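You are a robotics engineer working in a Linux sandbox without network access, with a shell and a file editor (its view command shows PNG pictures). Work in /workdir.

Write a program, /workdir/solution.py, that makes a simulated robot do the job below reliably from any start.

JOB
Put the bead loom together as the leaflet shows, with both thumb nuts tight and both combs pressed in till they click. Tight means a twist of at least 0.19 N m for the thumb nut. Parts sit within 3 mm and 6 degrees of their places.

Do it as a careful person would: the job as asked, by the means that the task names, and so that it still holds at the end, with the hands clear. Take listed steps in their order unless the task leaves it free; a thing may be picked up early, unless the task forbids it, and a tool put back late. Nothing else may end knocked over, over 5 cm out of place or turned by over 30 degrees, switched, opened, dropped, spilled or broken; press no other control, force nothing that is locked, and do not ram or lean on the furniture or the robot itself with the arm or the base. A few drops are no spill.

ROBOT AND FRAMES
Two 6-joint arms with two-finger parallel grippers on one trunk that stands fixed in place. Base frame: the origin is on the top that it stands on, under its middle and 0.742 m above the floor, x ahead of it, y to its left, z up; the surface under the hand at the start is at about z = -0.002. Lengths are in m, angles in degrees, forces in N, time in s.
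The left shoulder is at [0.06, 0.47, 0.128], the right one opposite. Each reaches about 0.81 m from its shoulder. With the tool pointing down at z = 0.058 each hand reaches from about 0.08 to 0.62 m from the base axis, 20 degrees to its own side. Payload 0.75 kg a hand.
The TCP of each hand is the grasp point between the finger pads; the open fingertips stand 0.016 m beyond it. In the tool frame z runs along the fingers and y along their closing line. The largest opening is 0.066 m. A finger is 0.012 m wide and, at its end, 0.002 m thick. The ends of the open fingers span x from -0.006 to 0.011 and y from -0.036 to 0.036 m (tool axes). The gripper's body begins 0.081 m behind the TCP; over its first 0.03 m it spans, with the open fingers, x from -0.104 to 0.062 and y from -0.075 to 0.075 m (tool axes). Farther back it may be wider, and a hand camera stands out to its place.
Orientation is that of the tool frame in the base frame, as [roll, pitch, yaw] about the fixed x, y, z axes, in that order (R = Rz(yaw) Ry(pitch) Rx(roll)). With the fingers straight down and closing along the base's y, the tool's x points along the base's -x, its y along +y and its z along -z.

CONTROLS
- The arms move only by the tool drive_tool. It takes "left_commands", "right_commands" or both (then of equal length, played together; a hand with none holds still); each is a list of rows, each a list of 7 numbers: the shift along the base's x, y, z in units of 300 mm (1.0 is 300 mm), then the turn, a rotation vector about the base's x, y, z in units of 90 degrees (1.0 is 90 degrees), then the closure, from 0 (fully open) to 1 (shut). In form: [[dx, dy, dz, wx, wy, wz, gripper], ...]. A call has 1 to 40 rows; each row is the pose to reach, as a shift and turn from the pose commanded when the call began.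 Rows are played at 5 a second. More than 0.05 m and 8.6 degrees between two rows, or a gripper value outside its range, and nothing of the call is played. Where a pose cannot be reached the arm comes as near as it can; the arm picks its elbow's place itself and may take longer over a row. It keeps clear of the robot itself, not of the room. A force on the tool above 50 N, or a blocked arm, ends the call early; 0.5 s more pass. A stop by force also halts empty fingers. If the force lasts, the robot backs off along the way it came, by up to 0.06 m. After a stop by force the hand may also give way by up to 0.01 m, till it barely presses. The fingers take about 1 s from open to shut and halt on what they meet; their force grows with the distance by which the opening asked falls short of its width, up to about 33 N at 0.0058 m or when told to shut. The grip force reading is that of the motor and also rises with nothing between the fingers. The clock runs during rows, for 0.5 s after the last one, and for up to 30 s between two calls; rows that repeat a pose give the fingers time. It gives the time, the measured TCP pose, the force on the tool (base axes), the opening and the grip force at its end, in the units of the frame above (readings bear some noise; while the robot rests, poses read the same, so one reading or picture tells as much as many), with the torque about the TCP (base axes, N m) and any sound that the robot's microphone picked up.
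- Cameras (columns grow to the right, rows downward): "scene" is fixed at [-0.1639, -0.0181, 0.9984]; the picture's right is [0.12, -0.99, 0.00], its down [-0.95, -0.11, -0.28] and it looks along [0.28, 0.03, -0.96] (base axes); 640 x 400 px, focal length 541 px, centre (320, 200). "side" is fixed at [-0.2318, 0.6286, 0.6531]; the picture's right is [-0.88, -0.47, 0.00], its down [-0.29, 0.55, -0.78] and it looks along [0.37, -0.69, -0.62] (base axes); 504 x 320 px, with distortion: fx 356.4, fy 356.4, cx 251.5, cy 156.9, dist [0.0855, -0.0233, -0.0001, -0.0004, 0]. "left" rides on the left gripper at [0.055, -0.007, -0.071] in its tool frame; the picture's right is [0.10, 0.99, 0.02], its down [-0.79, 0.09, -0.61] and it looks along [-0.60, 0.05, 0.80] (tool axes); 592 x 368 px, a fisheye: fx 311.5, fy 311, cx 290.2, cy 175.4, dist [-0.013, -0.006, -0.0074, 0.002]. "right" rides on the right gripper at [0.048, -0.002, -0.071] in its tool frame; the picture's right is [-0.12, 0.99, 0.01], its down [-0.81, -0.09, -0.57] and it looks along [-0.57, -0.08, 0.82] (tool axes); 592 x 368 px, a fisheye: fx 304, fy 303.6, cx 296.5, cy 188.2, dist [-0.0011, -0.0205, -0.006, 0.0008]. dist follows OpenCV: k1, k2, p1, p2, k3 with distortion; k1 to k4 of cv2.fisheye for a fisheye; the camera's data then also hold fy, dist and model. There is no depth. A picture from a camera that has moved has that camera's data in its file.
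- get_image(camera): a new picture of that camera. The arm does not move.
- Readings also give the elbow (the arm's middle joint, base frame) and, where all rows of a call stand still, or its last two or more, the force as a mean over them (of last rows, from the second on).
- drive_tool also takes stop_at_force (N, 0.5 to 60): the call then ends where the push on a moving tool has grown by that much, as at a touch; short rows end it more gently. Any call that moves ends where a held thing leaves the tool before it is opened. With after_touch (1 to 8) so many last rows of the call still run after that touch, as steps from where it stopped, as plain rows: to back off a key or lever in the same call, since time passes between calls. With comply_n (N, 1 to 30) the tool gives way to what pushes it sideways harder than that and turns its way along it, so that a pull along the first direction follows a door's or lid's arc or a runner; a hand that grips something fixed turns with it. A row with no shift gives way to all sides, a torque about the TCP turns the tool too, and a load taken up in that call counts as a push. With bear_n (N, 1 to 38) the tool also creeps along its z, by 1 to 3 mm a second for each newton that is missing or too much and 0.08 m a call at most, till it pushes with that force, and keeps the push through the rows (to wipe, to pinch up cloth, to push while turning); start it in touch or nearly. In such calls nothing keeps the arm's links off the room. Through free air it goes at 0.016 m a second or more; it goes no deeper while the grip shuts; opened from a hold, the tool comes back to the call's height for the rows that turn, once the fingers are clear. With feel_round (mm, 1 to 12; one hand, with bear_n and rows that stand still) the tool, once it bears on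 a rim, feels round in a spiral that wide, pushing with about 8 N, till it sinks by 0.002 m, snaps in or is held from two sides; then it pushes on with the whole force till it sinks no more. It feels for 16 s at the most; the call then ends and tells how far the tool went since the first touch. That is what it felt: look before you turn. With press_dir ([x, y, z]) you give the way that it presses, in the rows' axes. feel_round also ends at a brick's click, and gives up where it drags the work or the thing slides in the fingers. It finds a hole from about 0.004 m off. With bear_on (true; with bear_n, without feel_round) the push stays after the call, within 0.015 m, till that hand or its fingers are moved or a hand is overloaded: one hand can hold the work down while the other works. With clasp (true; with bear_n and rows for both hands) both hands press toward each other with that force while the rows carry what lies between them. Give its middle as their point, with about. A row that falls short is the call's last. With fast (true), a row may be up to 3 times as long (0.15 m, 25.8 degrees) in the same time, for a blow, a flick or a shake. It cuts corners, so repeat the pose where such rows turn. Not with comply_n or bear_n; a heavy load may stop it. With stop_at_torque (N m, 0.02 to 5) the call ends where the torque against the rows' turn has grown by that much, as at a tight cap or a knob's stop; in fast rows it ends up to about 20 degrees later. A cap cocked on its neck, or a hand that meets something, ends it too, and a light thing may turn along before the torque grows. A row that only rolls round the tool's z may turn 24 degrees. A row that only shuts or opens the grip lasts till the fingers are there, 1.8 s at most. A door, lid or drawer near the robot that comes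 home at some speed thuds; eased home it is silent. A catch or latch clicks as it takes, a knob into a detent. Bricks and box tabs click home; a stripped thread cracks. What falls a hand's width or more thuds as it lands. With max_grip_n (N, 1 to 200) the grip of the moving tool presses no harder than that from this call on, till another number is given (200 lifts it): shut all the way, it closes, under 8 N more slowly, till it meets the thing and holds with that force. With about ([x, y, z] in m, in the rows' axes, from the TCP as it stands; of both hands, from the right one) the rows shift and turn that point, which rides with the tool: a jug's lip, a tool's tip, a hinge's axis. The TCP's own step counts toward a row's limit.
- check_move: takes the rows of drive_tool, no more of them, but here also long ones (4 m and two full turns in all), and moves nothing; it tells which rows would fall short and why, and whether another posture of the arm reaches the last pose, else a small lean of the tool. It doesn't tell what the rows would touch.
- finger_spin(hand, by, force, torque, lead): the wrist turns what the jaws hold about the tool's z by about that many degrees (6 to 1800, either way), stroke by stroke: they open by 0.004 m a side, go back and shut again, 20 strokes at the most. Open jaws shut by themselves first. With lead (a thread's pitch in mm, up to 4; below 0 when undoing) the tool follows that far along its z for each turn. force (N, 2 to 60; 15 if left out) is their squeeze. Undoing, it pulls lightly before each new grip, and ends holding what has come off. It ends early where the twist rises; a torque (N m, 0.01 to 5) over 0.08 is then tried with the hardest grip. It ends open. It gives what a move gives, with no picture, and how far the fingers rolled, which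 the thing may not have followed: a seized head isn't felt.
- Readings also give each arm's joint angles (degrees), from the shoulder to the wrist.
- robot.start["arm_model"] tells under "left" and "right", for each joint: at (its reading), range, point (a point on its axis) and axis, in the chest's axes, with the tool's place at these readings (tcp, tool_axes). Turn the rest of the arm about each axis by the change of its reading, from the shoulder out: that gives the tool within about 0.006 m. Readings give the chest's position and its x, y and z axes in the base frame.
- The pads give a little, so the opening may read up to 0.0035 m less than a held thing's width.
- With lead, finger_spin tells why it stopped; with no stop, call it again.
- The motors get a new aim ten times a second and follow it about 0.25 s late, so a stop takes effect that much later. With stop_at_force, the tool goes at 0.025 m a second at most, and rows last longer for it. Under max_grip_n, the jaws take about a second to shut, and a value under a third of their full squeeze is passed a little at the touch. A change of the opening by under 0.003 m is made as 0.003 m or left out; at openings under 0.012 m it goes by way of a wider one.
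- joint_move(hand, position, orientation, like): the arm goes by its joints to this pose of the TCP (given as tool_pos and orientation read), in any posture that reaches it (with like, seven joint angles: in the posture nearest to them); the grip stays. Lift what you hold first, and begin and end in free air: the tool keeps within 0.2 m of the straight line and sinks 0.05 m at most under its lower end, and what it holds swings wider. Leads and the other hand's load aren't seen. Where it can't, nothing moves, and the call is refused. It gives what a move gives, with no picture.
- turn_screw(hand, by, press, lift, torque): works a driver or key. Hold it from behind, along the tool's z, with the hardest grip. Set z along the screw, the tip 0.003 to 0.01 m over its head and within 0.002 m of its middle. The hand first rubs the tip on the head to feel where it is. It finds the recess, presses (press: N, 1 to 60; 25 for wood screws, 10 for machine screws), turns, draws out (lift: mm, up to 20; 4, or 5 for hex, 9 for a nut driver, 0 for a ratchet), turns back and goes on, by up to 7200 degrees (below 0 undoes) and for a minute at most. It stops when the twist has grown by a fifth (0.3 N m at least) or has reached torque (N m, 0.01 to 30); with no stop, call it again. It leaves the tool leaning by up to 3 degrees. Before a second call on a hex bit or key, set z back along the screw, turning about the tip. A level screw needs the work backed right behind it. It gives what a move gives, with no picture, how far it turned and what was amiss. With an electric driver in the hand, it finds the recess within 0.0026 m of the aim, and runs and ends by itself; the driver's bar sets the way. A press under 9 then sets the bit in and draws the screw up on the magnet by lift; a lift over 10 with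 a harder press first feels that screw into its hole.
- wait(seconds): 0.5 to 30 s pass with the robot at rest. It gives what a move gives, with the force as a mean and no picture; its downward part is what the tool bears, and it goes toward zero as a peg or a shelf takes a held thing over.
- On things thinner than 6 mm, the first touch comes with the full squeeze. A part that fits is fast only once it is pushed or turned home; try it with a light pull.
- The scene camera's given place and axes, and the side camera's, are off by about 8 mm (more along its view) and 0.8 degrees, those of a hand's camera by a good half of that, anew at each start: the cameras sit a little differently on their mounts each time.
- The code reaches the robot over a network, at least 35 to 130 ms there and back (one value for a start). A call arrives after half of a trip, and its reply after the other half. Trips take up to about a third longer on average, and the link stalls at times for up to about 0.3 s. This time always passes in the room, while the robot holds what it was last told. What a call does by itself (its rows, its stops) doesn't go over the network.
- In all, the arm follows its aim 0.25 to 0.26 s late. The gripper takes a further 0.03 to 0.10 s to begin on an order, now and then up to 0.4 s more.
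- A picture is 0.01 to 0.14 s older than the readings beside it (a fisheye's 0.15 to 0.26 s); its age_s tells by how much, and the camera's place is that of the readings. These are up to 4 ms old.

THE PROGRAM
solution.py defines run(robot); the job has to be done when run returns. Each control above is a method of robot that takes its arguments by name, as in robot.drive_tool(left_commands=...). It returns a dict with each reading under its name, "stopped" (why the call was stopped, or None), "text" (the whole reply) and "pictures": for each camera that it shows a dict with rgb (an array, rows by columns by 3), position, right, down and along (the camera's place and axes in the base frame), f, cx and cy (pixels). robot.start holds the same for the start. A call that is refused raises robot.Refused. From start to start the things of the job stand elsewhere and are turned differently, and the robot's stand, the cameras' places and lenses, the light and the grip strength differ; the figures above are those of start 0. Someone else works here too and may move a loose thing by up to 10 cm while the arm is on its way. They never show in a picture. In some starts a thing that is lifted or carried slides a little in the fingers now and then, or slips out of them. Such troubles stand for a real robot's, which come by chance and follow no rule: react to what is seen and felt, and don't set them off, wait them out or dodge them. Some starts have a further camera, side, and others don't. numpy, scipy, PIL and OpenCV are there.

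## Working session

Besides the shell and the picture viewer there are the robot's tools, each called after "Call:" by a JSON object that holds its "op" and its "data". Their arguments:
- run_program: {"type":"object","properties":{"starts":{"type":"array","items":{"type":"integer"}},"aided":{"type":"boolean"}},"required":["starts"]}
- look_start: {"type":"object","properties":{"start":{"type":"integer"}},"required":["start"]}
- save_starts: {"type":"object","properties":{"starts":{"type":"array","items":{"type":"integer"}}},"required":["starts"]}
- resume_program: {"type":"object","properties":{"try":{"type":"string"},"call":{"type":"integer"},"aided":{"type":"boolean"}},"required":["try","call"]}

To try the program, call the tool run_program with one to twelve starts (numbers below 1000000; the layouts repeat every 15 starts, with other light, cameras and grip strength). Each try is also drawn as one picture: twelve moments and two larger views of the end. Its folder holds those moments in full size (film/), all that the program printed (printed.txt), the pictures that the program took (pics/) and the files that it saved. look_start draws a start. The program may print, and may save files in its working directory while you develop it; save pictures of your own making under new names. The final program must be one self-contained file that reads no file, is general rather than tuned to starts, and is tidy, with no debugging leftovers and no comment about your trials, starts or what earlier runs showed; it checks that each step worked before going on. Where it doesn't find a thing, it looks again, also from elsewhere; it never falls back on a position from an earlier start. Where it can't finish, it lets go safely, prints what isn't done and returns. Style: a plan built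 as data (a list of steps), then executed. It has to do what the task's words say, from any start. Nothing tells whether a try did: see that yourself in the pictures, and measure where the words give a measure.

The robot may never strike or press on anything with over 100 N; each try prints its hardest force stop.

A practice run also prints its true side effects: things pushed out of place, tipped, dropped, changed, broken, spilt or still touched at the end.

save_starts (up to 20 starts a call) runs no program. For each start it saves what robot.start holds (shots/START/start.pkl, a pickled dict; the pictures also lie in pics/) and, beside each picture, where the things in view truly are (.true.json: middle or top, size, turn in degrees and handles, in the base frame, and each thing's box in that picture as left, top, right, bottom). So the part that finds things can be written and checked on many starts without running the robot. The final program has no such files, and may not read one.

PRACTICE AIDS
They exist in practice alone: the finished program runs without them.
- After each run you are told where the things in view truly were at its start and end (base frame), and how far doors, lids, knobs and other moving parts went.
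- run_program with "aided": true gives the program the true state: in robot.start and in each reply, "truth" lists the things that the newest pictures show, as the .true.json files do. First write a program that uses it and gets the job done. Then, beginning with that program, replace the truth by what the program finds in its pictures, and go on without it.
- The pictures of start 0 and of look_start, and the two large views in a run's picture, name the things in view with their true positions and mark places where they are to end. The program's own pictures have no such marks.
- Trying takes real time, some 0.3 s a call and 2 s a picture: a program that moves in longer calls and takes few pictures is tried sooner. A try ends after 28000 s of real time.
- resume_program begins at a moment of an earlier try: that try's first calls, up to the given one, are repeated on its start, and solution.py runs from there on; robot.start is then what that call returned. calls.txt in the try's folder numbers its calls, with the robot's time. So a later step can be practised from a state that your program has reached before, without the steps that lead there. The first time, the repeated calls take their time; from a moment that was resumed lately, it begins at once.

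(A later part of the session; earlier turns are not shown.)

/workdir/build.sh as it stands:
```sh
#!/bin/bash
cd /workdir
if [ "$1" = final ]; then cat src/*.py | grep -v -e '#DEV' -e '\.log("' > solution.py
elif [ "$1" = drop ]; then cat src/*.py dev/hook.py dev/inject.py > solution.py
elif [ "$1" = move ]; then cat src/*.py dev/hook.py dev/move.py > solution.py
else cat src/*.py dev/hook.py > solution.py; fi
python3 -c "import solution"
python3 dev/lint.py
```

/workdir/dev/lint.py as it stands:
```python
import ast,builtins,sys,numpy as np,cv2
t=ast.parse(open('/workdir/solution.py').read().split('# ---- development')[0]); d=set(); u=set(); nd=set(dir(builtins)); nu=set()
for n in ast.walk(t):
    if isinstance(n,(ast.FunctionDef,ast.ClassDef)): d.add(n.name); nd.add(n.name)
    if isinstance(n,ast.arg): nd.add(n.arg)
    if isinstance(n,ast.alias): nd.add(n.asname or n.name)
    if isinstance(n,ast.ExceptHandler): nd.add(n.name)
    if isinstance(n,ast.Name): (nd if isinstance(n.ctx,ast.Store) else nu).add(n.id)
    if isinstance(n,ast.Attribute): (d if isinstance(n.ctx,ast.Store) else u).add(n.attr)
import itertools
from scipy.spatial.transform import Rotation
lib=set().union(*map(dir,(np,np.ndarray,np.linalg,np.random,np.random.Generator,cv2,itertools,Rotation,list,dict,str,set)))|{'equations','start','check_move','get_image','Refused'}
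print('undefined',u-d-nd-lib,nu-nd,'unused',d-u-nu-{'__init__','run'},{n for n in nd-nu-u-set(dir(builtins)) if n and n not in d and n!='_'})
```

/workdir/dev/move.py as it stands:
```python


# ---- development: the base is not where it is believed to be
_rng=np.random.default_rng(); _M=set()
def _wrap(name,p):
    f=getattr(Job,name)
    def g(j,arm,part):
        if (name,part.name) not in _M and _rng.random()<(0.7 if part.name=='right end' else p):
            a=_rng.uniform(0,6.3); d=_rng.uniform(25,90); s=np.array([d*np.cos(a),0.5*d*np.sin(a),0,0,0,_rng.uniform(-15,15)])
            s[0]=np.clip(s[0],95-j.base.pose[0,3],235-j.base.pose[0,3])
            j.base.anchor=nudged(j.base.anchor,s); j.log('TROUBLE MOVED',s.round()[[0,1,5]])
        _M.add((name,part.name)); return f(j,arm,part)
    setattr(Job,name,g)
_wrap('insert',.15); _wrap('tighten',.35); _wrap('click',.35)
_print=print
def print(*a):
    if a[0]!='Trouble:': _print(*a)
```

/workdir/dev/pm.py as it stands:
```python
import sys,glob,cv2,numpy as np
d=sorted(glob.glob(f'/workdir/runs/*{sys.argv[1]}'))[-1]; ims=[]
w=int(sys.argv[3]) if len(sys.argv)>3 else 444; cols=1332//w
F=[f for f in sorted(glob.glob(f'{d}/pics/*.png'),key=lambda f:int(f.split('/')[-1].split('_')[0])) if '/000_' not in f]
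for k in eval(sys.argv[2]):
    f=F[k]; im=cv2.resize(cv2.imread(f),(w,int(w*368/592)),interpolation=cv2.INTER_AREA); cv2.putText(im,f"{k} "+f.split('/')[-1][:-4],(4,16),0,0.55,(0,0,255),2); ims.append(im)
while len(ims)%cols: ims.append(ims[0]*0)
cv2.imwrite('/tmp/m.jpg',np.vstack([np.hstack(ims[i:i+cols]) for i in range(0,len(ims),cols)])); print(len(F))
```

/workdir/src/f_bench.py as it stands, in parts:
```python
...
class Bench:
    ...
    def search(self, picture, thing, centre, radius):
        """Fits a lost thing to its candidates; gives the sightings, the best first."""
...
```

```bash
cd /workdir && cat > dev/yawst.py <<'EOF'
import sys,re,glob
for d in sys.argv[1:]:
  for f in sorted(glob.glob(f'/workdir/runs/{d}*/trace.txt')):
    base=None; out=[]; first=None
    for l in open(f):
        m=re.search(r"TRUE \('loom base', \(([^)]*)\), ([-\d.]+)",l)
        if m: base=float(m[2]); first=first or base
        if '# STEP' in l and base is not None and (not out or out[-1][1]!=base-first): out.append((''.join(w[0] for w in l.split()[2:]),base-first))
    print(f.split('/')[-2],first,' '.join(f'{a}:{b:.0f}' for a,b in out),'end',base and base-first)
EOF
python3 dev/yawst.py 025 026 027; awk '/STEP tighten right nut/{f=1} /STEP fit right comb/{f=0} f' runs/027_start68/trace.txt | python3 -c "
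import sys,re
nut=base='0.0'; out=[]; F=''
for l in sys.stdin:
    m=re.search(r\"TRUE \('(loom base)', \(([^)]*)\), ([-\d.]+)\",l)
    if m: base=m[3]
    m=re.search(r'F=\[.*?, .*?, (.*?)\]',l)
    if m: F=m[1]
    if '# wring' in l: out.append(f'{l.split()[-1]}/{float(F):.0f}/{base[:-2]}')
    if '# spin' in l: out.append(f's{base[:-2]}')
    if 'STEP' in l: out.append('\n'+l.strip())
    if 'max_grip_n=200' in l: out.append('|')
print(' '.join(out))
" | cut -c1-2500
```

```text
025_start54 -66.0 fle:0 fln:-3 frc:-5 end -5.0
025_start57 -112.0 fle:1 fln:-1 frc:-2 end -2.0
025_start58 -97.0 fle:-1 fln:-4 end -4.0
025_start59 -98.0 fle:0 fln:-3 frc:-5 flr:-4 end -4.0
025_start60 -86.0 fln:-4 frc:-5 end -5.0
025_start62 -88.0 frn:0 fln:-1 flr:1 end 1.0
025_start64 -89.0 frn:-2 fln:-4 frc:-5 end -5.0
025_start66 -86.0 fle:0 fln:-6 frc:-9 flr:-10 end -10.0
025_start67 -107.0 fle:0 fln:-3 frc:-5 frs:-4 end -4.0
025_start68 -113.0 fle:-1 fln:-18 frc:-22 frs:-23 end -23.0
025_start69 -67.0 frn:0 trn:1 fln:-1 frc:-6 flr:-7 frs:-8 end -8.0
025_start70 -67.0 fle:0 fln:-3 frc:-4 end -4.0
026_start58 -97.0 trn:0 fln:-2 tln:-1 frs:0 end 0.0
026_start62 -88.0 fle:0 fln:-2 frc:-3 end -3.0
026_start64 -88.0 trn:0 fln:-1 frc:-2 end -2.0
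026_start66 -86.0 fle:0 fln:-6 frc:-9 flc:-10 frr:-16 end -16.0
026_start68 -113.0 fle:0 fln:-13 frc:-18 end -18.0
026_start70 -67.0 trn:0 fln:-3 frc:-5 flr:-10 frs:-11 end -11.0
027_start58 -97.0 fle:0 fln:-2 end -2.0
027_start62 -88.0 fle:0 fln:-2 frc:-3 flc:-2 end -2.0
027_start64 -89.0 fle:0 frn:-1 frc:-2 end -2.0
027_start68 -113.0 fle:0 trn:-2 fln:-13 tln:-14 frc:-19 frs:-20 end -20.0

# STEP tighten right nut s-115 s-115 s-115 s-115 s-115 s-116 s-115 s-116 s-116 s-116 s-116 s-117 s-117 s-117 s-117 s-117 s-117 s-117 s-117 s-118 s-118 s-118 s-118 s-118 s-118 s-119 s-119 s-119 s-119 s-119 s-120 s-120 s-120 | 0.01/3/-120 0.03/11/-120 0.08/10/-120 0.05/13/-120 -0.01/9/-120 0.01/8/-120 0.03/12/-120 -0.01/10/-120 | 0.02/5/-120 0.08/10/-120 -0.01/7/-120 0.06/11/-120 0.01/12/-120 -0.01/12/-120 -0.01/9/-120 0.0/8/-120 | 0.0/5/-121 -0.01/8/-121 0.01/9/-121 0.01/14/-121 -0.01/6/-121 0.02/9/-121 0.0/8/-121 0.03/10/-121 | 0.03/4/-121 -0.01/9/-121 0.0/10/-121 0.03/9/-121 0.0/7/-121 -0.03/8/-121 0.0/10/-121 0.0/9/-121 | 0.01/5/-121 0.02/13/-121 0.06/7/-121 0.04/10/-121 0.01/9/-121 0.02/6/-121 0.04/12/-121 0.06/17/-121 | 0.1/8/-121 0.23/8/-121 0.23/8/-121 0.31/8/-121 0.25/9/-121 0.07/12/-121 0.08/14/-121 0.09/7/-121 0.14/10/-121 0.15/9/-121 | 0.16/3/-121 0.13/10/-121 0.19/8/-121 0.15/14/-121 0.22/14/-121 | 0.25/7/-126 
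# STEP fit left nut | 
# STEP tighten left nut s-127 s-127 s-128 s-128 s-129 s-129 s-129 s-129 s-129 s-129 s-129 s-129 s-129 s-130 s-130 s-130 s-130 s-130 s-130 s-130 s-130 s-130 s-130 s-130 s-130 s-130 s-130 s-131 s-131 s-131 s-132 s-132 s-132 | 0.09/11/-132 0.08/11/-132 0.0/9/-132 0.05/8/-132 0.06/12/-132 0.09/11/-132 0.09/11/-132 0.16/13/-132 | -0.01/2/-132 0.02/8/-132 0.04/14/-132 -0.01/7/-132 0.03/14/-132 0.04/12/-132 0.05/13/-132 0.12/17/-132 | 0.11/8/-132 0.0/5/-132 0.01/10/-132 0.06/10/-132 0.02/8/-132 0.02/10/-132 0.01/11/-132 -0.02/11/-132 | -0.01/3/-132 -0.02/9/-132 0.01/10/-132 0.05/12/-132 0.07/13/-132 0.11/9/-132 0.12/9/-132 0.2/10/-132 | 0.13/3/-132 0.16/6/-132 0.2/14/-132 0.25/14/-132 0.32/16/-132 0.36/16/-132
```

```bash
cd /workdir && ./build.sh final && cp -r src old/src28 && cp solution.py old/final28.py && wc -l solution.py && awk 'length>120' solution.py | wc -l; grep -n -i -e "DEV" -e "open(" -e "pickle" -e "truth" solution.py
```

```text
undefined {'findall', '_replace'} set() unused {'click', 'tighten', '__str__'} set()
1748 solution.py
0
```

Call:
{"op": "run_program", "data": {"starts": [71,72,73,74,75,76,77,78,79,80,81,82]}}

```text
start 71: the program ran to its end; ended at 1185 s after 862 calls; force stops 0; side effects: none; picture: runs/028_start71/film.png
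truly, at the start (base frame, m): loom base middle [0.183, -0.001, 0.024], turned -99.0 degrees; loom end middle [0.223, 0.232, 0.043], turned -3.0 degrees; roller middle [0.183, 0.317, 0.021], turned -93.0 degrees; loom end middle [0.186, -0.241, 0.043], turned -4.0 degrees; roller middle [0.136, -0.321, 0.021], turned -94.0 degrees; thread spool middle [0.228, -0.327, 0.032], turned -94.0 degrees; warp comb middle [0.093, 0.238, 0.022], turned -3.0 degrees; thumb nut middle [0.091, 0.322, 0.022], turned 87.0 degrees; warp comb middle [0.056, -0.232, 0.022], turned -4.0 degrees; thumb nut middle [0.044, -0.315, 0.022], turned 86.0 degrees; loom leaflet middle [0.42, -0.034, 0.13], turned -91.0 degrees; right loom parts board middle [0.139, -0.276, 0.008], turned -94.0 degrees; brooch back middle [0.412, 0.332, 0.031], turned -92.0 degrees; wire jig plate middle [0.407, -0.368, 0.005], turned -92.0 degrees; left loom parts board middle [0.181, 0.272, 0.008], turned -93.0 degrees; steel bench block middle [0.412, 0.332, 0.01], turned -92.0 degrees
truly, at the end (base frame, m): loom base middle [0.186, -0.004, 0.024], turned -98.0 degrees; loom end middle [0.2, 0.094, 0.051], turned 82.0 degrees; roller middle [0.207, 0.141, 0.058], turned -98.0 degrees; loom end middle [0.173, -0.101, 0.051], turned -98.0 degrees; roller middle [0.166, -0.148, 0.058], turned -98.0 degrees; thread spool middle [0.186, -0.003, 0.041], turned -38.0 degrees; warp comb middle [0.201, 0.101, 0.088], turned 82.0 degrees; thumb nut middle [0.194, 0.05, 0.035], turned 157.0 degrees; warp comb middle [0.172, -0.108, 0.088], turned -98.0 degrees; thumb nut middle [0.179, -0.057, 0.035], turned -174.0 degrees; left loom parts board middle [0.181, 0.272, 0.008], turned -93.0 degrees; right loom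 parts board middle [0.139, -0.275, 0.008], turned -94.0 degrees; brooch back middle [0.412, 0.332, 0.031], turned -92.0 degrees; steel bench block middle [0.412, 0.332, 0.01], turned -92.0 degrees; wire jig plate middle [0.407, -0.368, 0.005], turned -92.0 degrees; loom leaflet middle [0.42, -0.034, 0.13], turned -91.0 degrees
The right nut took a twist of 0.33 N m.
The left nut took a twist of 0.40 N m.
Heard the right comb snap.
Heard the left comb snap.
The loom is together.

start 72: the program ran to its end; ended at 1490 s after 942 calls; force stops 0; side effects: none; picture: runs/028_start72/film.png
truly, at the start (base frame, m): loom base middle [0.157, 0.012, 0.025], turned -112.0 degrees; loom end middle [0.208, 0.241, 0.042], turned -3.0 degrees; roller middle [0.169, 0.324, 0.021], turned -93.0 degrees; loom end middle [0.165, -0.248, 0.042], turned -6.0 degrees; roller middle [0.114, -0.323, 0.021], turned -96.0 degrees; thread spool middle [0.203, -0.333, 0.032], turned -96.0 degrees; warp comb middle [0.081, 0.247, 0.022], turned -3.0 degrees; thumb nut middle [0.08, 0.328, 0.022], turned 87.0 degrees; warp comb middle [0.039, -0.234, 0.022], turned -6.0 degrees; thumb nut middle [0.025, -0.314, 0.022], turned 84.0 degrees; loom leaflet middle [0.411, 0.01, 0.131], turned -91.0 degrees; brooch back middle [0.395, 0.323, 0.034], turned -92.0 degrees; steel bench block middle [0.395, 0.323, 0.012], turned -92.0 degrees; left loom parts board middle [0.167, 0.28, 0.009], turned -93.0 degrees; wire jig plate middle [0.389, -0.377, 0.006], turned -92.0 degrees; right loom parts board middle [0.119, -0.28, 0.009], turned -96.0 degrees
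truly, at the end (base frame, m): loom base middle [0.159, 0.018, 0.025], turned -113.0 degrees; loom end middle [0.196, 0.106, 0.051], turned 68.0 degrees; roller middle [0.213, 0.149, 0.057], turned -112.0 degrees; loom end middle [0.123, -0.07, 0.051], turned -113.0 degrees; roller middle [0.105, -0.112, 0.057], turned -113.0 degrees; thread spool middle [0.159, 0.019, 0.04], turned -53.0 degrees; warp comb middle [0.198, 0.112, 0.087], turned 68.0 degrees; thumb nut middle [0.179, 0.066, 0.035], turned 43.0 degrees; warp comb middle [0.12, -0.076, 0.087], turned -113.0 degrees; thumb nut middle [0.139, -0.03, 0.035], turned -62.0 degrees; left loom parts board middle [0.167, 0.28, 0.009], turned -93.0 degrees; right loom parts board middle [0.12, -0.282, 0.009], turned -96.0 degrees; brooch back middle [0.395, 0.323, 0.034], turned -92.0 degrees; steel bench block middle [0.395, 0.323, 0.012], turned -92.0 degrees; wire jig plate middle [0.389, -0.377, 0.006], turned -92.0 degrees; loom leaflet middle [0.411, 0.01, 0.131], turned -91.0 degrees
Trouble: the right nut is not in its seat
The right nut took a twist of 0.30 N m.
The left nut took a twist of 0.34 N m.
Heard the right comb snap.
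Heard the left comb snap.
The loom is together.

start 73: the program ran to its end; ended at 1132 s after 791 calls; force stops 0; side effects: none; picture: runs/028_start73/film.png
truly, at the start (base frame, m): loom base middle [0.128, 0.012, 0.026], turned -97.0 degrees; loom end middle [0.232, 0.248, 0.044], turned 2.0 degrees; roller middle [0.185, 0.329, 0.022], turned -88.0 degrees; loom end middle [0.192, -0.225, 0.044], turned -6.0 degrees; roller middle [0.14, -0.303, 0.022], turned -96.0 degrees; thread spool middle [0.231, -0.312, 0.033], turned -96.0 degrees; warp comb middle [0.103, 0.242, 0.024], turned 2.0 degrees; thumb nut middle [0.094, 0.325, 0.024], turned 92.0 degrees; warp comb middle [0.063, -0.212, 0.024], turned -6.0 degrees; thumb nut middle [0.049, -0.294, 0.024], turned 84.0 degrees; loom leaflet middle [0.421, -0.009, 0.132], turned -93.0 degrees; brooch back middle [0.407, 0.34, 0.035], turned -93.0 degrees; steel bench block middle [0.407, 0.34, 0.013], turned -93.0 degrees; left loom parts board middle [0.187, 0.284, 0.01], turned -88.0 degrees; right loom parts board middle [0.144, -0.258, 0.01], turned -96.0 degrees; wire jig plate middle [0.395, -0.36, 0.007], turned -93.0 degrees
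truly, at the end (base frame, m): loom base middle [0.119, 0.031, 0.026], turned -101.0 degrees; loom end middle [0.139, 0.127, 0.053], turned 79.0 degrees; roller middle [0.149, 0.173, 0.059], turned -101.0 degrees; loom end middle [0.099, -0.065, 0.053], turned -101.0 degrees; roller middle [0.091, -0.111, 0.059], turned -101.0 degrees; thread spool middle [0.119, 0.032, 0.042], turned -42.0 degrees; warp comb middle [0.14, 0.134, 0.089], turned 79.0 degrees; thumb nut middle [0.13, 0.084, 0.036], turned -104.0 degrees; warp comb middle [0.098, -0.071, 0.089], turned -101.0 degrees; thumb nut middle [0.108, -0.021, 0.036], turned -74.0 degrees; left loom parts board middle [0.187, 0.284, 0.01], turned -88.0 degrees; right loom parts board middle [0.145, -0.258, 0.01], turned -96.0 degrees; brooch back middle [0.407, 0.34, 0.035], turned -93.0 degrees; steel bench block middle [0.407, 0.34, 0.013], turned -93.0 degrees; wire jig plate middle [0.395, -0.36, 0.007], turned -93.0 degrees; loom leaflet middle [0.421, -0.009, 0.132], turned -93.0 degrees
The right nut took a twist of 0.41 N m.
The left nut took a twist of 0.39 N m.
Heard the right comb snap.
Heard the left comb snap.
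The loom is together.

start 74: the program ran to its end; ended at 1032 s after 736 calls; force stops 0; side effects: none; picture: runs/028_start74/film.png
truly, at the start (base frame, m): loom base middle [0.178, 0.023, 0.021], turned -98.0 degrees; loom end middle [0.225, 0.267, 0.038], turned 4.0 degrees; roller middle [0.18, 0.34, 0.018], turned -86.0 degrees; loom end middle [0.174, -0.218, 0.038], turned -2.0 degrees; roller middle [0.131, -0.293, 0.018], turned -92.0 degrees; thread spool middle [0.215, -0.295, 0.028], turned -92.0 degrees; warp comb middle [0.106, 0.259, 0.019], turned 4.0 degrees; thumb nut middle [0.096, 0.334, 0.019], turned 94.0 degrees; warp comb middle [0.054, -0.215, 0.019], turned -2.0 degrees; thumb nut middle [0.047, -0.291, 0.019], turned 88.0 degrees; loom leaflet middle [0.421, 0.024, 0.129], turned -93.0 degrees; brooch back middle [0.42, 0.342, 0.034], turned -94.0 degrees; steel bench block middle [0.42, 0.342, 0.011], turned -94.0 degrees; left loom parts board middle [0.183, 0.299, 0.006], turned -86.0 degrees; right loom parts board middle [0.132, -0.251, 0.006], turned -92.0 degrees; wire jig plate middle [0.393, -0.358, 0.004], turned -94.0 degrees
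truly, at the end (base frame, m): loom base middle [0.18, 0.028, 0.021], turned -101.0 degrees; loom end middle [0.197, 0.116, 0.046], turned 79.0 degrees; roller middle [0.206, 0.158, 0.052], turned -101.0 degrees; loom end middle [0.163, -0.06, 0.046], turned -101.0 degrees; roller middle [0.156, -0.103, 0.052], turned -101.0 degrees; thread spool middle [0.18, 0.028, 0.036], turned -51.0 degrees; warp comb middle [0.199, 0.122, 0.08], turned 79.0 degrees; thumb nut middle [0.189, 0.076, 0.031], turned -81.0 degrees; warp comb middle [0.162, -0.067, 0.08], turned -101.0 degrees; thumb nut middle [0.17, -0.021, 0.031], turned -44.0 degrees; left loom parts board middle [0.183, 0.298, 0.006], turned -86.0 degrees; right loom parts board middle [0.132, -0.252, 0.006], turned -92.0 degrees; wire jig plate middle [0.393, -0.358, 0.004], turned -94.0 degrees; brooch back middle [0.42, 0.342, 0.034], turned -94.0 degrees; steel bench block middle [0.42, 0.342, 0.011], turned -94.0 degrees; loom leaflet middle [0.421, 0.024, 0.129], turned -93.0 degrees
The right nut took a twist of 0.48 N m.
The left nut took a twist of 0.35 N m.
Heard the right comb snap.
Heard the left comb snap.
The loom is together.

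start 75: the program ran to its end; ended at 1298 s after 831 calls; force stops 0; side effects: none; picture: runs/028_start75/film.png
truly, at the start (base frame, m): loom base middle [0.138, 0.01, 0.024], turned -85.0 degrees; loom end middle [0.181, 0.246, 0.042], turned 8.0 degrees; roller middle [0.127, 0.32, 0.02], turned -82.0 degrees; loom end middle [0.236, -0.221, 0.042], turned 1.0 degrees; roller middle [0.194, -0.302, 0.02], turned -89.0 degrees; thread spool middle [0.284, -0.3, 0.031], turned -89.0 degrees; warp comb middle [0.056, 0.228, 0.022], turned 8.0 degrees; thumb nut middle [0.039, 0.307, 0.022], turned 98.0 degrees; warp comb middle [0.109, -0.223, 0.022], turned 1.0 degrees; thumb nut middle [0.105, -0.304, 0.022], turned 91.0 degrees; loom leaflet middle [0.421, 0.038, 0.13], turned -87.0 degrees; brooch back middle [0.361, 0.37, 0.033], turned -84.0 degrees; right loom parts board middle [0.193, -0.258, 0.008], turned -89.0 degrees; steel bench block middle [0.361, 0.37, 0.011], turned -84.0 degrees; wire jig plate middle [0.451, -0.324, 0.006], turned -84.0 degrees; left loom parts board middle [0.134, 0.276, 0.008], turned -82.0 degrees
truly, at the end (base frame, m): loom base middle [0.143, -0.007, 0.024], turned -91.0 degrees; loom end middle [0.144, 0.088, 0.05], turned 89.0 degrees; roller middle [0.145, 0.135, 0.056], turned -91.0 degrees; loom end middle [0.141, -0.102, 0.05], turned -91.0 degrees; roller middle [0.141, -0.148, 0.056], turned -91.0 degrees; thread spool middle [0.143, -0.006, 0.039], turned -21.0 degrees; warp comb middle [0.144, 0.095, 0.086], turned 89.0 degrees; thumb nut middle [0.144, 0.046, 0.034], turned 106.0 degrees; warp comb middle [0.141, -0.109, 0.086], turned -90.0 degrees; thumb nut middle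 [0.142, -0.059, 0.034], turned 134.0 degrees; right loom parts board middle [0.193, -0.258, 0.008], turned -89.0 degrees; left loom parts board middle [0.134, 0.276, 0.008], turned -82.0 degrees; brooch back middle [0.361, 0.37, 0.033], turned -84.0 degrees; steel bench block middle [0.361, 0.37, 0.011], turned -84.0 degrees; wire jig plate middle [0.451, -0.324, 0.006], turned -84.0 degrees; loom leaflet middle [0.421, 0.038, 0.13], turned -87.0 degrees
The right nut took a twist of 0.42 N m.
The left nut took a twist of 0.35 N m.
Heard the right comb snap.
Heard the left comb snap.
The loom is together.

start 76: the program ran to its end; ended at 1108 s after 736 calls; force stops 0; side effects: none; picture: runs/028_start76/film.png
truly, at the start (base frame, m): loom base middle [0.153, -0.004, 0.023], turned -84.0 degrees; loom end middle [0.174, 0.241, 0.04], turned 2.0 degrees; roller middle [0.132, 0.314, 0.02], turned -88.0 degrees; loom end middle [0.212, -0.229, 0.04], turned 4.0 degrees; roller middle [0.177, -0.306, 0.02], turned -86.0 degrees; thread spool middle [0.259, -0.301, 0.03], turned -86.0 degrees; warp comb middle [0.057, 0.237, 0.021], turned 2.0 degrees; thumb nut middle [0.05, 0.311, 0.021], turned 92.0 degrees; warp comb middle [0.095, -0.236, 0.021], turned 4.0 degrees; thumb nut middle [0.095, -0.311, 0.021], turned 94.0 degrees; loom leaflet middle [0.408, 0.047, 0.132], turned -88.0 degrees; brooch back middle [0.376, 0.359, 0.033], turned -86.0 degrees; steel bench block middle [0.376, 0.359, 0.012], turned -86.0 degrees; left loom parts board middle [0.134, 0.274, 0.009], turned -88.0 degrees; right loom parts board middle [0.175, -0.265, 0.009], turned -86.0 degrees; wire jig plate middle [0.44, -0.339, 0.007], turned -86.0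 degrees
truly, at the end (base frame, m): loom base middle [0.152, -0.004, 0.023], turned -92.0 degrees; loom end middle [0.155, 0.084, 0.047], turned 88.0 degrees; roller middle [0.156, 0.126, 0.053], turned -92.0 degrees; loom end middle [0.149, -0.092, 0.047], turned -92.0 degrees; roller middle [0.148, -0.135, 0.053], turned -92.0 degrees; thread spool middle [0.153, -0.004, 0.038], turned -20.0 degrees; warp comb middle [0.155, 0.09, 0.08], turned 88.0 degrees; thumb nut middle [0.154, 0.044, 0.033], turned -126.0 degrees; warp comb middle [0.149, -0.098, 0.08], turned -92.0 degrees; thumb nut middle [0.15, -0.052, 0.033], turned -86.0 degrees; right loom parts board middle [0.175, -0.265, 0.009], turned -86.0 degrees; left loom parts board middle [0.134, 0.274, 0.009], turned -88.0 degrees; brooch back middle [0.376, 0.359, 0.033], turned -86.0 degrees; steel bench block middle [0.376, 0.359, 0.012], turned -86.0 degrees; loom leaflet middle [0.408, 0.047, 0.132], turned -88.0 degrees; wire jig plate middle [0.44, -0.339, 0.007], turned -86.0 degrees
The right nut took a twist of 0.31 N m.
The left nut took a twist of 0.36 N m.
Heard the right comb snap.
Heard the left comb snap.
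The loom is together.

start 77: the program ran to its end; ended at 1137 s after 779 calls; force stops 0; side effects: none; picture: runs/028_start77/film.png
truly, at the start (base frame, m): loom base middle [0.15, -0.029, 0.025], turned -88.0 degrees; loom end middle [0.179, 0.238, 0.042], turned -4.0 degrees; roller middle [0.144, 0.317, 0.022], turned -94.0 degrees; loom end middle [0.212, -0.233, 0.042], turned 3.0 degrees; roller middle [0.175, -0.311, 0.022], turned -87.0 degrees; thread spool middle [0.26, -0.307, 0.032], turned -87.0 degrees; warp comb middle [0.059, 0.247, 0.023], turned -4.0 degrees; thumb nut middle [0.06, 0.323, 0.023], turned 86.0 degrees; warp comb middle [0.092, -0.238, 0.023], turned 3.0 degrees; thumb nut middle [0.09, -0.315, 0.023], turned 93.0 degrees; loom leaflet middle [0.417, 0.005, 0.132], turned -83.0 degrees; wire jig plate middle [0.437, -0.347, 0.008], turned -87.0 degrees; right loom parts board middle [0.173, -0.269, 0.01], turned -87.0 degrees; brooch back middle [0.385, 0.351, 0.037], turned -87.0 degrees; steel bench block middle [0.385, 0.351, 0.014], turned -87.0 degrees; left loom parts board middle [0.141, 0.276, 0.01], turned -94.0 degrees
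truly, at the end (base frame, m): loom base middle [0.15, 0.0, 0.025], turned -90.0 degrees; loom end middle [0.151, 0.091, 0.05], turned 90.0 degrees; roller middle [0.152, 0.134, 0.056], turned -90.0 degrees; loom end middle [0.15, -0.09, 0.05], turned -90.0 degrees; roller middle [0.15, -0.133, 0.056], turned -90.0 degrees; thread spool middle [0.15, 0.0, 0.04], turned -22.0 degrees; warp comb middle [0.151, 0.097, 0.084], turned 90.0 degrees; thumb nut middle [0.151, 0.05, 0.035], turned 1.0 degrees; warp comb middle [0.15, -0.096, 0.084], turned -90.0 degrees; thumb nut middle [0.15, -0.049, 0.035], turned 51.0 degrees; right loom parts board middle [0.172, -0.269, 0.01], turned -87.0 degrees; left loom parts board middle [0.141, 0.276, 0.01], turned -94.0 degrees; brooch back middle [0.385, 0.351, 0.037], turned -87.0 degrees; steel bench block middle [0.385, 0.351, 0.014], turned -87.0 degrees; wire jig plate middle [0.437, -0.347, 0.008], turned -87.0 degrees; loom leaflet middle [0.417, 0.005, 0.132], turned -83.0 degrees
The right nut took a twist of 0.35 N m.
The left nut took a twist of 0.37 N m.
Heard the right comb snap.
Heard the left comb snap.
The loom is together.

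start 78: the program ran to its end; ended at 1063 s after 738 calls; force stops 0; side effects: none; picture: runs/028_start78/film.png
truly, at the start (base frame, m): loom base middle [0.194, 0.011, 0.019], turned -97.0 degrees; loom end middle [0.222, 0.254, 0.036], turned 4.0 degrees; roller middle [0.176, 0.327, 0.016], turned -86.0 degrees; loom end middle [0.198, -0.244, 0.036], turned 2.0 degrees; roller middle [0.16, -0.321, 0.016], turned -88.0 degrees; thread spool middle [0.244, -0.319, 0.026], turned -88.0 degrees; warp comb middle [0.103, 0.246, 0.017], turned 4.0 degrees; thumb nut middle [0.093, 0.321, 0.017], turned 94.0 degrees; warp comb middle [0.079, -0.248, 0.017], turned 2.0 degrees; thumb nut middle [0.077, -0.324, 0.017], turned 92.0 degrees; loom leaflet middle [0.415, -0.008, 0.127], turned -91.0 degrees; brooch back middle [0.398, 0.326, 0.033], turned -91.0 degrees; steel bench block middle [0.398, 0.326, 0.009], turned -91.0 degrees; left loom parts board middle [0.179, 0.286, 0.005], turned -86.0 degrees; right loom parts board middle [0.159, -0.28, 0.005], turned -88.0 degrees; wire jig plate middle [0.408, -0.374, 0.003], turned -91.0 degrees
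truly, at the end (base frame, m): loom base middle [0.187, 0.008, 0.019], turned -100.0 degrees; loom end middle [0.204, 0.096, 0.044], turned 80.0 degrees; roller middle [0.212, 0.138, 0.05], turned -100.0 degrees; loom end middle [0.171, -0.079, 0.044], turned -101.0 degrees; roller middle [0.164, -0.121, 0.05], turned -101.0 degrees; thread spool middle [0.188, 0.009, 0.034], turned -31.0 degrees; warp comb middle [0.205, 0.102, 0.077], turned 80.0 degrees; thumb nut middle [0.196, 0.057, 0.029], turned 67.0 degrees; warp comb middle [0.17, -0.085, 0.077], turned -101.0 degrees; thumb nut middle [0.179, -0.04, 0.029], turned 53.0 degrees; left loom parts board middle [0.179, 0.286, 0.005], turned -86.0 degrees; right loom parts board middle [0.159, -0.28, 0.005], turned -88.0 degrees; brooch back middle [0.398, 0.326, 0.033], turned -91.0 degrees; steel bench block middle [0.398, 0.326, 0.009], turned -91.0 degrees; wire jig plate middle [0.408, -0.374, 0.003], turned -91.0 degrees; loom leaflet middle [0.415, -0.008, 0.127], turned -91.0 degrees
The right nut took a twist of 0.31 N m.
The left nut took a twist of 0.32 N m.
Heard the right comb snap.
Heard the left comb snap.
The loom is together.

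start 79: the program ran to its end; ended at 1216 s after 823 calls; force stops 0; side effects: none; picture: runs/028_start79/film.png
truly, at the start (base frame, m): loom base middle [0.201, -0.007, 0.02], turned -89.0 degrees; loom end middle [0.23, 0.218, 0.039], turned -5.0 degrees; roller middle [0.193, 0.303, 0.017], turned -95.0 degrees; loom end middle [0.206, -0.252, 0.039], turned -3.0 degrees; roller middle [0.158, -0.332, 0.017], turned -93.0 degrees; thread spool middle [0.249, -0.337, 0.028], turned -93.0 degrees; warp comb middle [0.102, 0.228, 0.018], turned -5.0 degrees; thumb nut middle [0.103, 0.31, 0.018], turned 85.0 degrees; warp comb middle [0.078, -0.245, 0.018], turned -3.0 degrees; thumb nut middle [0.068, -0.327, 0.018], turned 87.0 degrees; loom leaflet middle [0.427, -0.039, 0.126], turned -95.0 degrees; brooch back middle [0.425, 0.302, 0.03], turned -95.0 degrees; right loom parts board middle [0.161, -0.287, 0.004], turned -93.0 degrees; steel bench block middle [0.425, 0.302, 0.008], turned -95.0 degrees; left loom parts board middle [0.19, 0.259, 0.004], turned -95.0 degrees; wire jig plate middle [0.387, -0.397, 0.001], turned -95.0 degrees
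truly, at the end (base frame, m): loom base middle [0.2, 0.016, 0.02], turned -94.0 degrees; loom end middle [0.207, 0.113, 0.047], turned 86.0 degrees; roller middle [0.211, 0.16, 0.053], turned -94.0 degrees; loom end middle [0.194, -0.08, 0.047], turned -94.0 degrees; roller middle [0.191, -0.127, 0.053], turned -94.0 degrees; thread spool middle [0.2, 0.017, 0.036], turned -24.0 degrees; warp comb middle [0.207, 0.12, 0.083], turned 86.0 degrees; thumb nut middle [0.204, 0.07, 0.031], turned -62.0 degrees; warp comb middle [0.193, -0.087, 0.083], turned -94.0 degrees; thumb nut middle [0.196, -0.037, 0.031], turned -14.0 degrees; left loom parts board middle [0.19, 0.26, 0.004], turned -95.0 degrees; right loom parts board middle [0.161, -0.287, 0.004], turned -93.0 degrees; brooch back middle [0.425, 0.302, 0.03], turned -95.0 degrees; steel bench block middle [0.425, 0.302, 0.008], turned -95.0 degrees; wire jig plate middle [0.387, -0.397, 0.001], turned -95.0 degrees; loom leaflet middle [0.427, -0.039, 0.126], turned -95.0 degrees
The right nut took a twist of 0.37 N m.
The left nut took a twist of 0.30 N m.
Heard the right comb snap.
Heard the left comb snap.
The loom is together.

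start 80: the program ran to its end; ended at 1132 s after 756 calls; force stops 0; side effects: none; picture: runs/028_start80/film.png
truly, at the start (base frame, m): loom base middle [0.123, -0.005, 0.025], turned -96.0 degrees; loom end middle [0.193, 0.221, 0.042], turned -11.0 degrees; roller middle [0.167, 0.307, 0.021], turned -101.0 degrees; loom end middle [0.18, -0.258, 0.042], turned -8.0 degrees; roller middle [0.127, -0.33, 0.021], turned -98.0 degrees; thread spool middle [0.214, -0.342, 0.032], turned -98.0 degrees; warp comb middle [0.07, 0.245, 0.023], turned -11.0 degrees; thumb nut middle [0.081, 0.324, 0.023], turned 79.0 degrees; warp comb middle [0.057, -0.24, 0.023], turned -8.0 degrees; thumb nut middle [0.041, -0.318, 0.023], turned 82.0 degrees; loom leaflet middle [0.409, -0.038, 0.131], turned -93.0 degrees; brooch back middle [0.398, 0.308, 0.033], turned -93.0 degrees; steel bench block middle [0.398, 0.308, 0.012], turned -93.0 degrees; right loom parts board middle [0.133, -0.287, 0.009], turned -98.0 degrees; wire jig plate middle [0.379, -0.392, 0.007], turned -93.0 degrees; left loom parts board middle [0.158, 0.264, 0.009], turned -101.0 degrees
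truly, at the end (base frame, m): loom base middle [0.122, 0.003, 0.025], turned -94.0 degrees; loom end middle [0.129, 0.096, 0.05], turned 86.0 degrees; roller middle [0.133, 0.141, 0.056], turned -94.0 degrees; loom end middle [0.115, -0.09, 0.05], turned -95.0 degrees; roller middle [0.111, -0.136, 0.056], turned -95.0 degrees; thread spool middle [0.122, 0.003, 0.04], turned -34.0 degrees; warp comb middle [0.13, 0.103, 0.085], turned 86.0 degrees; thumb nut middle [0.126, 0.054, 0.035], turned 80.0 degrees; warp comb middle [0.114, -0.097, 0.085], turned -95.0 degrees; thumb nut middle [0.118, -0.049, 0.035], turned 89.0 degrees; left loom parts board middle [0.158, 0.264, 0.009], turned -101.0 degrees; right loom parts board middle [0.134, -0.288, 0.009], turned -98.0 degrees; brooch back middle [0.398, 0.308, 0.033], turned -93.0 degrees; steel bench block middle [0.398, 0.308, 0.012], turned -93.0 degrees; wire jig plate middle [0.379, -0.392, 0.007], turned -93.0 degrees; loom leaflet middle [0.409, -0.038, 0.131], turned -93.0 degrees
The right nut took a twist of 0.31 N m.
The left nut took a twist of 0.35 N m.
Heard the right comb snap.
Heard the left comb snap.
The loom is together.

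start 81: the program ran to its end; ended at 1185 s after 830 calls; force stops 0; side effects: none; picture: runs/028_start81/film.png
truly, at the start (base frame, m): loom base middle [0.118, 0.021, 0.025], turned -86.0 degrees; loom end middle [0.203, 0.245, 0.043], turned 0.0 degrees; roller middle [0.16, 0.327, 0.021], turned -90.0 degrees; loom end middle [0.217, -0.225, 0.043], turned 0.0 degrees; roller middle [0.173, -0.307, 0.021], turned -90.0 degrees; thread spool middle [0.263, -0.307, 0.032], turned -90.0 degrees; warp comb middle [0.075, 0.245, 0.022], turned 0.0 degrees; thumb nut middle [0.07, 0.327, 0.022], turned 90.0 degrees; warp comb middle [0.089, -0.224, 0.022], turned 0.0 degrees; thumb nut middle [0.083, -0.306, 0.022], turned 90.0 degrees; loom leaflet middle [0.417, 0.011, 0.131], turned -90.0 degrees; brooch back middle [0.388, 0.351, 0.031], turned -90.0 degrees; steel bench block middle [0.388, 0.351, 0.011], turned -90.0 degrees; left loom parts board middle [0.16, 0.282, 0.009], turned -90.0 degrees; right loom parts board middle [0.174, -0.262, 0.009], turned -90.0 degrees; wire jig plate middle [0.408, -0.349, 0.005], turned -90.0 degrees
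truly, at the end (base frame, m): loom base middle [0.116, 0.023, 0.025], turned -89.0 degrees; loom end middle [0.115, 0.119, 0.051], turned 91.0 degrees; roller middle [0.115, 0.165, 0.057], turned -89.0 degrees; loom end middle [0.118, -0.074, 0.051], turned -89.0 degrees; roller middle [0.119, -0.12, 0.057], turned -89.0 degrees; thread spool middle [0.117, 0.023, 0.04], turned -30.0 degrees; warp comb middle [0.115, 0.126, 0.087], turned 91.0 degrees; thumb nut middle [0.116, 0.076, 0.035], turned 144.0 degrees; warp comb middle [0.118, -0.081, 0.087], turned -89.0 degrees; thumb nut middle [0.117, -0.03, 0.035], turned -177.0 degrees; right loom parts board middle [0.173, -0.262, 0.009], turned -90.0 degrees; left loom parts board middle [0.16, 0.282, 0.009], turned -90.0 degrees; brooch back middle [0.388, 0.351, 0.031], turned -90.0 degrees; steel bench block middle [0.388, 0.351, 0.011], turned -90.0 degrees; wire jig plate middle [0.408, -0.349, 0.005], turned -90.0 degrees; loom leaflet middle [0.417, 0.011, 0.131], turned -90.0 degrees
The right nut took a twist of 0.32 N m.
The left nut took a twist of 0.33 N m.
Heard the right comb snap.
Heard the left comb snap.
The loom is together.

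start 82: the program ran to its end; ended at 1047 s after 752 calls; force stops 0; side effects: none; picture: runs/028_start82/film.png
truly, at the start (base frame, m): loom base middle [0.157, 0.025, 0.022], turned -107.0 degrees; loom end middle [0.171, 0.262, 0.039], turned 8.0 degrees; roller middle [0.12, 0.331, 0.019], turned -82.0 degrees; loom end middle [0.216, -0.216, 0.039], turned 5.0 degrees; roller middle [0.182, -0.296, 0.019], turned -85.0 degrees; thread spool middle [0.266, -0.289, 0.029], turned -85.0 degrees; warp comb middle [0.053, 0.245, 0.02], turned 8.0 degrees; thumb nut middle [0.037, 0.319, 0.02], turned 98.0 degrees; warp comb middle [0.097, -0.227, 0.02], turned 5.0 degrees; thumb nut middle [0.099, -0.303, 0.02], turned 95.0 degrees; loom leaflet middle [0.41, 0.069, 0.13], turned -87.0 degrees; brooch back middle [0.366, 0.37, 0.034], turned -86.0 degrees; steel bench block middle [0.366, 0.37, 0.011], turned -86.0 degrees; right loom parts board middle [0.179, -0.254, 0.007], turned -85.0 degrees; wire jig plate middle [0.43, -0.327, 0.005], turned -86.0 degrees; left loom parts board middle [0.126, 0.29, 0.007], turned -82.0 degrees
truly, at the end (base frame, m): loom base middle [0.158, 0.029, 0.022], turned -112.0 degrees; loom end middle [0.193, 0.112, 0.046], turned 68.0 degrees; roller middle [0.209, 0.152, 0.052], turned -112.0 degrees; loom end middle [0.124, -0.054, 0.046], turned -113.0 degrees; roller middle [0.108, -0.094, 0.052], turned -113.0 degrees; thread spool middle [0.158, 0.029, 0.037], turned -42.0 degrees; warp comb middle [0.195, 0.117, 0.08], turned 68.0 degrees; thumb nut middle [0.177, 0.075, 0.032], turned -22.0 degrees; warp comb middle [0.122, -0.06, 0.08], turned -113.0 degrees; thumb nut middle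 [0.14, -0.017, 0.032], turned 7.0 degrees; right loom parts board middle [0.178, -0.255, 0.007], turned -85.0 degrees; left loom parts board middle [0.128, 0.292, 0.007], turned -82.0 degrees; brooch back middle [0.366, 0.37, 0.034], turned -86.0 degrees; steel bench block middle [0.366, 0.37, 0.011], turned -86.0 degrees; wire jig plate middle [0.43, -0.327, 0.005], turned -86.0 degrees; loom leaflet middle [0.41, 0.069, 0.13], turned -87.0 degrees
The right nut took a twist of 0.30 N m.
The left nut took a twist of 0.34 N m.
Heard the right comb snap.
Heard the left comb snap.
The loom is together.
```

```bash
cd /workdir && ls runs/028_start72 && cat > /tmp/chk.py <<'EOF'
import numpy as np
# base, Lend, Lroller, Rend, Rroller, spool, Lcomb, Lnut, Rcomb, Rnut (mm), base yaw
D={71:([186,-4,24,200,94,51,207,141,58,173,-101,51,166,-148,58,186,-3,41,201,101,88,194,50,35,172,-108,88,179,-57,35],-98),
72:([159,18,25,196,106,51,213,149,57,123,-70,51,105,-112,57,159,19,40,198,112,87,179,66,35,120,-76,87,139,-30,35],-113),
73:([119,31,26,139,127,53,149,173,59,99,-65,53,91,-111,59,119,32,42,140,134,89,130,84,36,98,-71,89,108,-21,36],-101),
74:([180,28,21,197,116,46,206,158,52,163,-60,46,156,-103,52,180,28,36,199,122,80,189,76,31,162,-67,80,170,-21,31],-101),
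75:([143,-7,24,144,88,50,145,135,56,141,-102,50,141,-148,56,143,-6,39,144,95,86,144,46,34,141,-109,86,142,-59,34],-91),
76:([152,-4,23,155,84,47,156,126,53,149,-92,47,148,-135,53,153,-4,38,155,90,80,154,44,33,149,-98,80,150,-52,33],-92),
77:([150,0,25,151,91,50,152,134,56,150,-90,50,150,-133,56,150,0,40,151,97,84,151,50,35,150,-96,84,150,-49,35],-90),
78:([187,8,19,204,96,44,212,138,50,171,-79,44,164,-121,50,188,9,34,205,102,77,196,57,29,170,-85,77,179,-40,29],-100),
79:([200,16,20,207,113,47,211,160,53,194,-80,47,191,-127,53,200,17,36,207,120,83,204,70,31,193,-87,83,196,-37,31],-94),
80:([122,3,25,129,96,50,133,141,56,115,-90,50,111,-136,56,122,3,40,130,103,85,126,54,35,114,-97,85,118,-49,35],-94),
81:([116,23,25,115,119,51,115,165,57,118,-74,51,119,-120,57,117,23,40,115,126,87,116,76,35,118,-81,87,117,-30,35],-89),
82:([158,29,22,193,112,46,209,152,52,124,-54,46,108,-94,52,158,29,37,195,117,80,177,75,32,122,-60,80,140,-17,32],-112)}
A=[]
for s,(v,yaw) in D.items():
    P=np.reshape(v,(-1,3)).astype(float); P=P[1:]-P[0]; d=P[5]-P[7]; L=np.linalg.norm(d); u=d/L; R=np.array([u,[-u[1],u[0],0],[0,0,1]])
    A.append(P@R.T/L*195); print(s,'axis vs base yaw',round((np.degrees(np.arctan2(u[1],u[0]))-yaw)%360-180,1))
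A=np.array(A); print(np.median(A,0).round(1)); print('largest departure',np.linalg.norm(A-np.median(A,0),axis=2).max(0).round(1))
EOF
python3 /tmp/chk.py; python3 -c "
import solution as s
print(s.END_MIDDLE,s.STUD,s.END_MIDDLE+s.SLOT,s.END_MIDDLE+43.7)"; cmp solution.py old/final28.py && echo same
```

```text
calls.txt
film
film.png
pics
printed.txt
solution.py
71 axis vs base yaw 0.1
72 axis vs base yaw 0.5
73 axis vs base yaw -0.6
74 axis vs base yaw -0.1
75 axis vs base yaw 0.2
76 axis vs base yaw 0.2
77 axis vs base yaw -0.3
78 axis vs base yaw -0.6
79 axis vs base yaw 0.1
80 axis vs base yaw -0.6
81 axis vs base yaw -0.2
82 axis vs base yaw -0.4
[[  91.4   -0.4   24.9]
 [ 135.4   -0.6   30.9]
 [ -90.9   -0.4   24.9]
 [-134.8   -0.7   30.9]
 [   0.5    0.    15.1]
 [  97.5   -0.2   59.2]
 [  50.4   -0.2   10.1]
 [ -97.5   -0.2   59.2]
 [ -49.8   -0.    10.1]]
largest departure [1.3 1.8 0.9 1.2 1.4 1.  1.1 1.  1. ]
91 50 97.3 134.7
same
```

View /workdir/runs/028_start72/film.png

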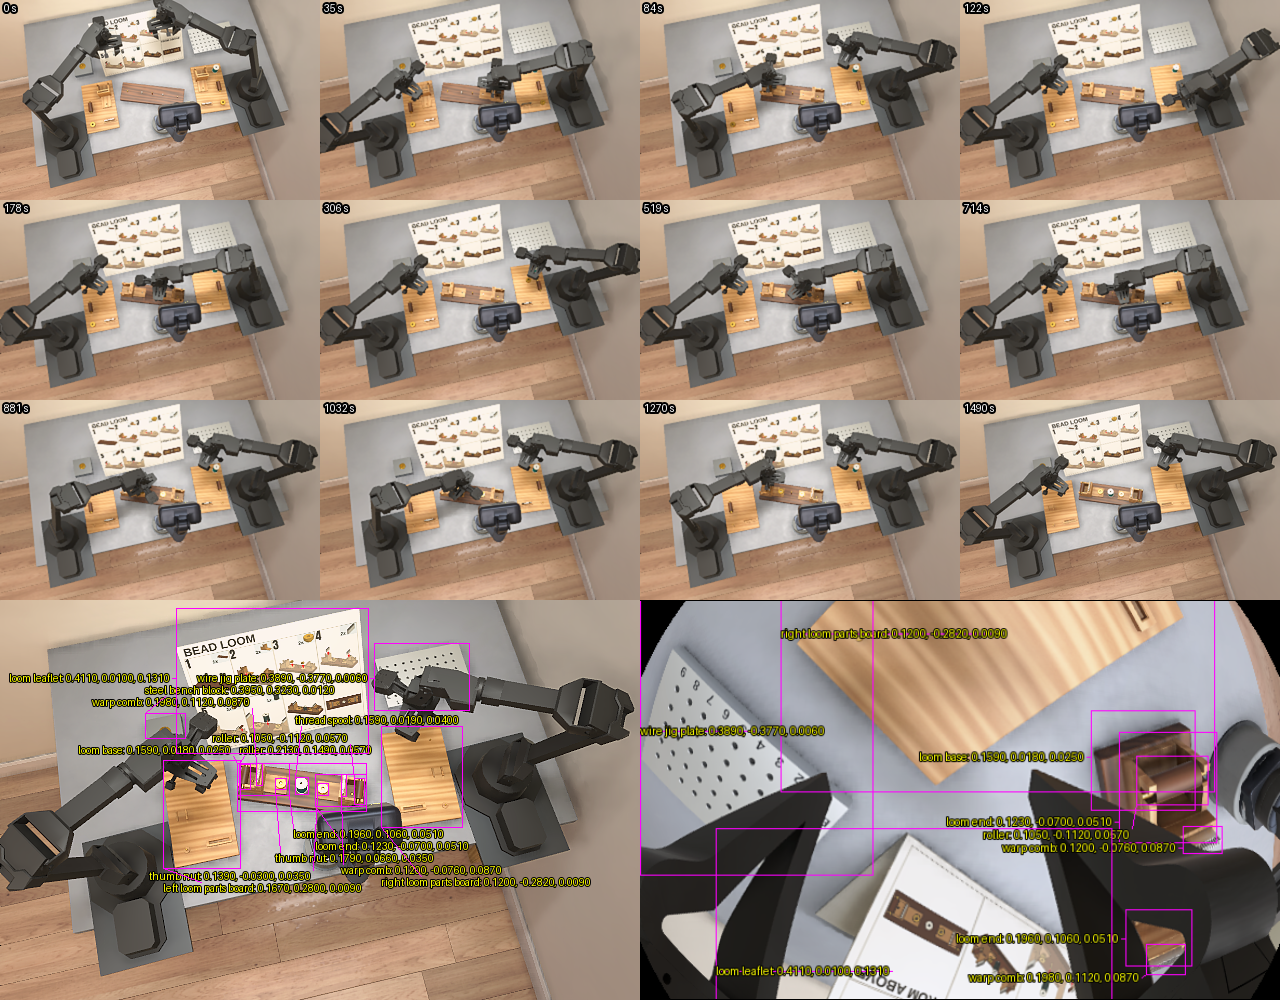

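```bash
cd /workdir && python3 dev/pm.py 028_start72 "[19,21,22,23,24,26,29,32,34,36,39,42]"; grep -c -i thud runs/028_start*/calls.txt | tr '\n' ' '; head -c 400 runs/028_start72/calls.txt
```

```text
115
runs/028_start71/calls.txt:0 runs/028_start72/calls.txt:0 runs/028_start73/calls.txt:0 runs/028_start74/calls.txt:0 runs/028_start75/calls.txt:0 runs/028_start76/calls.txt:0 runs/028_start77/calls.txt:0 runs/028_start78/calls.txt:0 runs/028_start79/calls.txt:0 runs/028_start80/calls.txt:0 runs/028_start81/calls.txt:0 runs/028_start82/calls.txt:0 1 6.5 s drive_tool
2 6.5 s get_image
3 9.3 s drive_tool
4 9.4 s get_image
5 10.1 s check_move
6 13.1 s drive_tool
7 13.2 s get_image
8 15.0 s drive_tool
9 15.1 s get_image
10 16.6 s drive_tool
11 18.2 s drive_tool
12 19.1 s drive_tool
13 20.7 s drive_tool
14 21.9 s drive_tool
15 22.0 s get_image
16 23.9 s check_move
17 24.0 s check_move
18 29.2 s drive_tool
19 29.2 s get_image
20 31.8 s drive_tool
```

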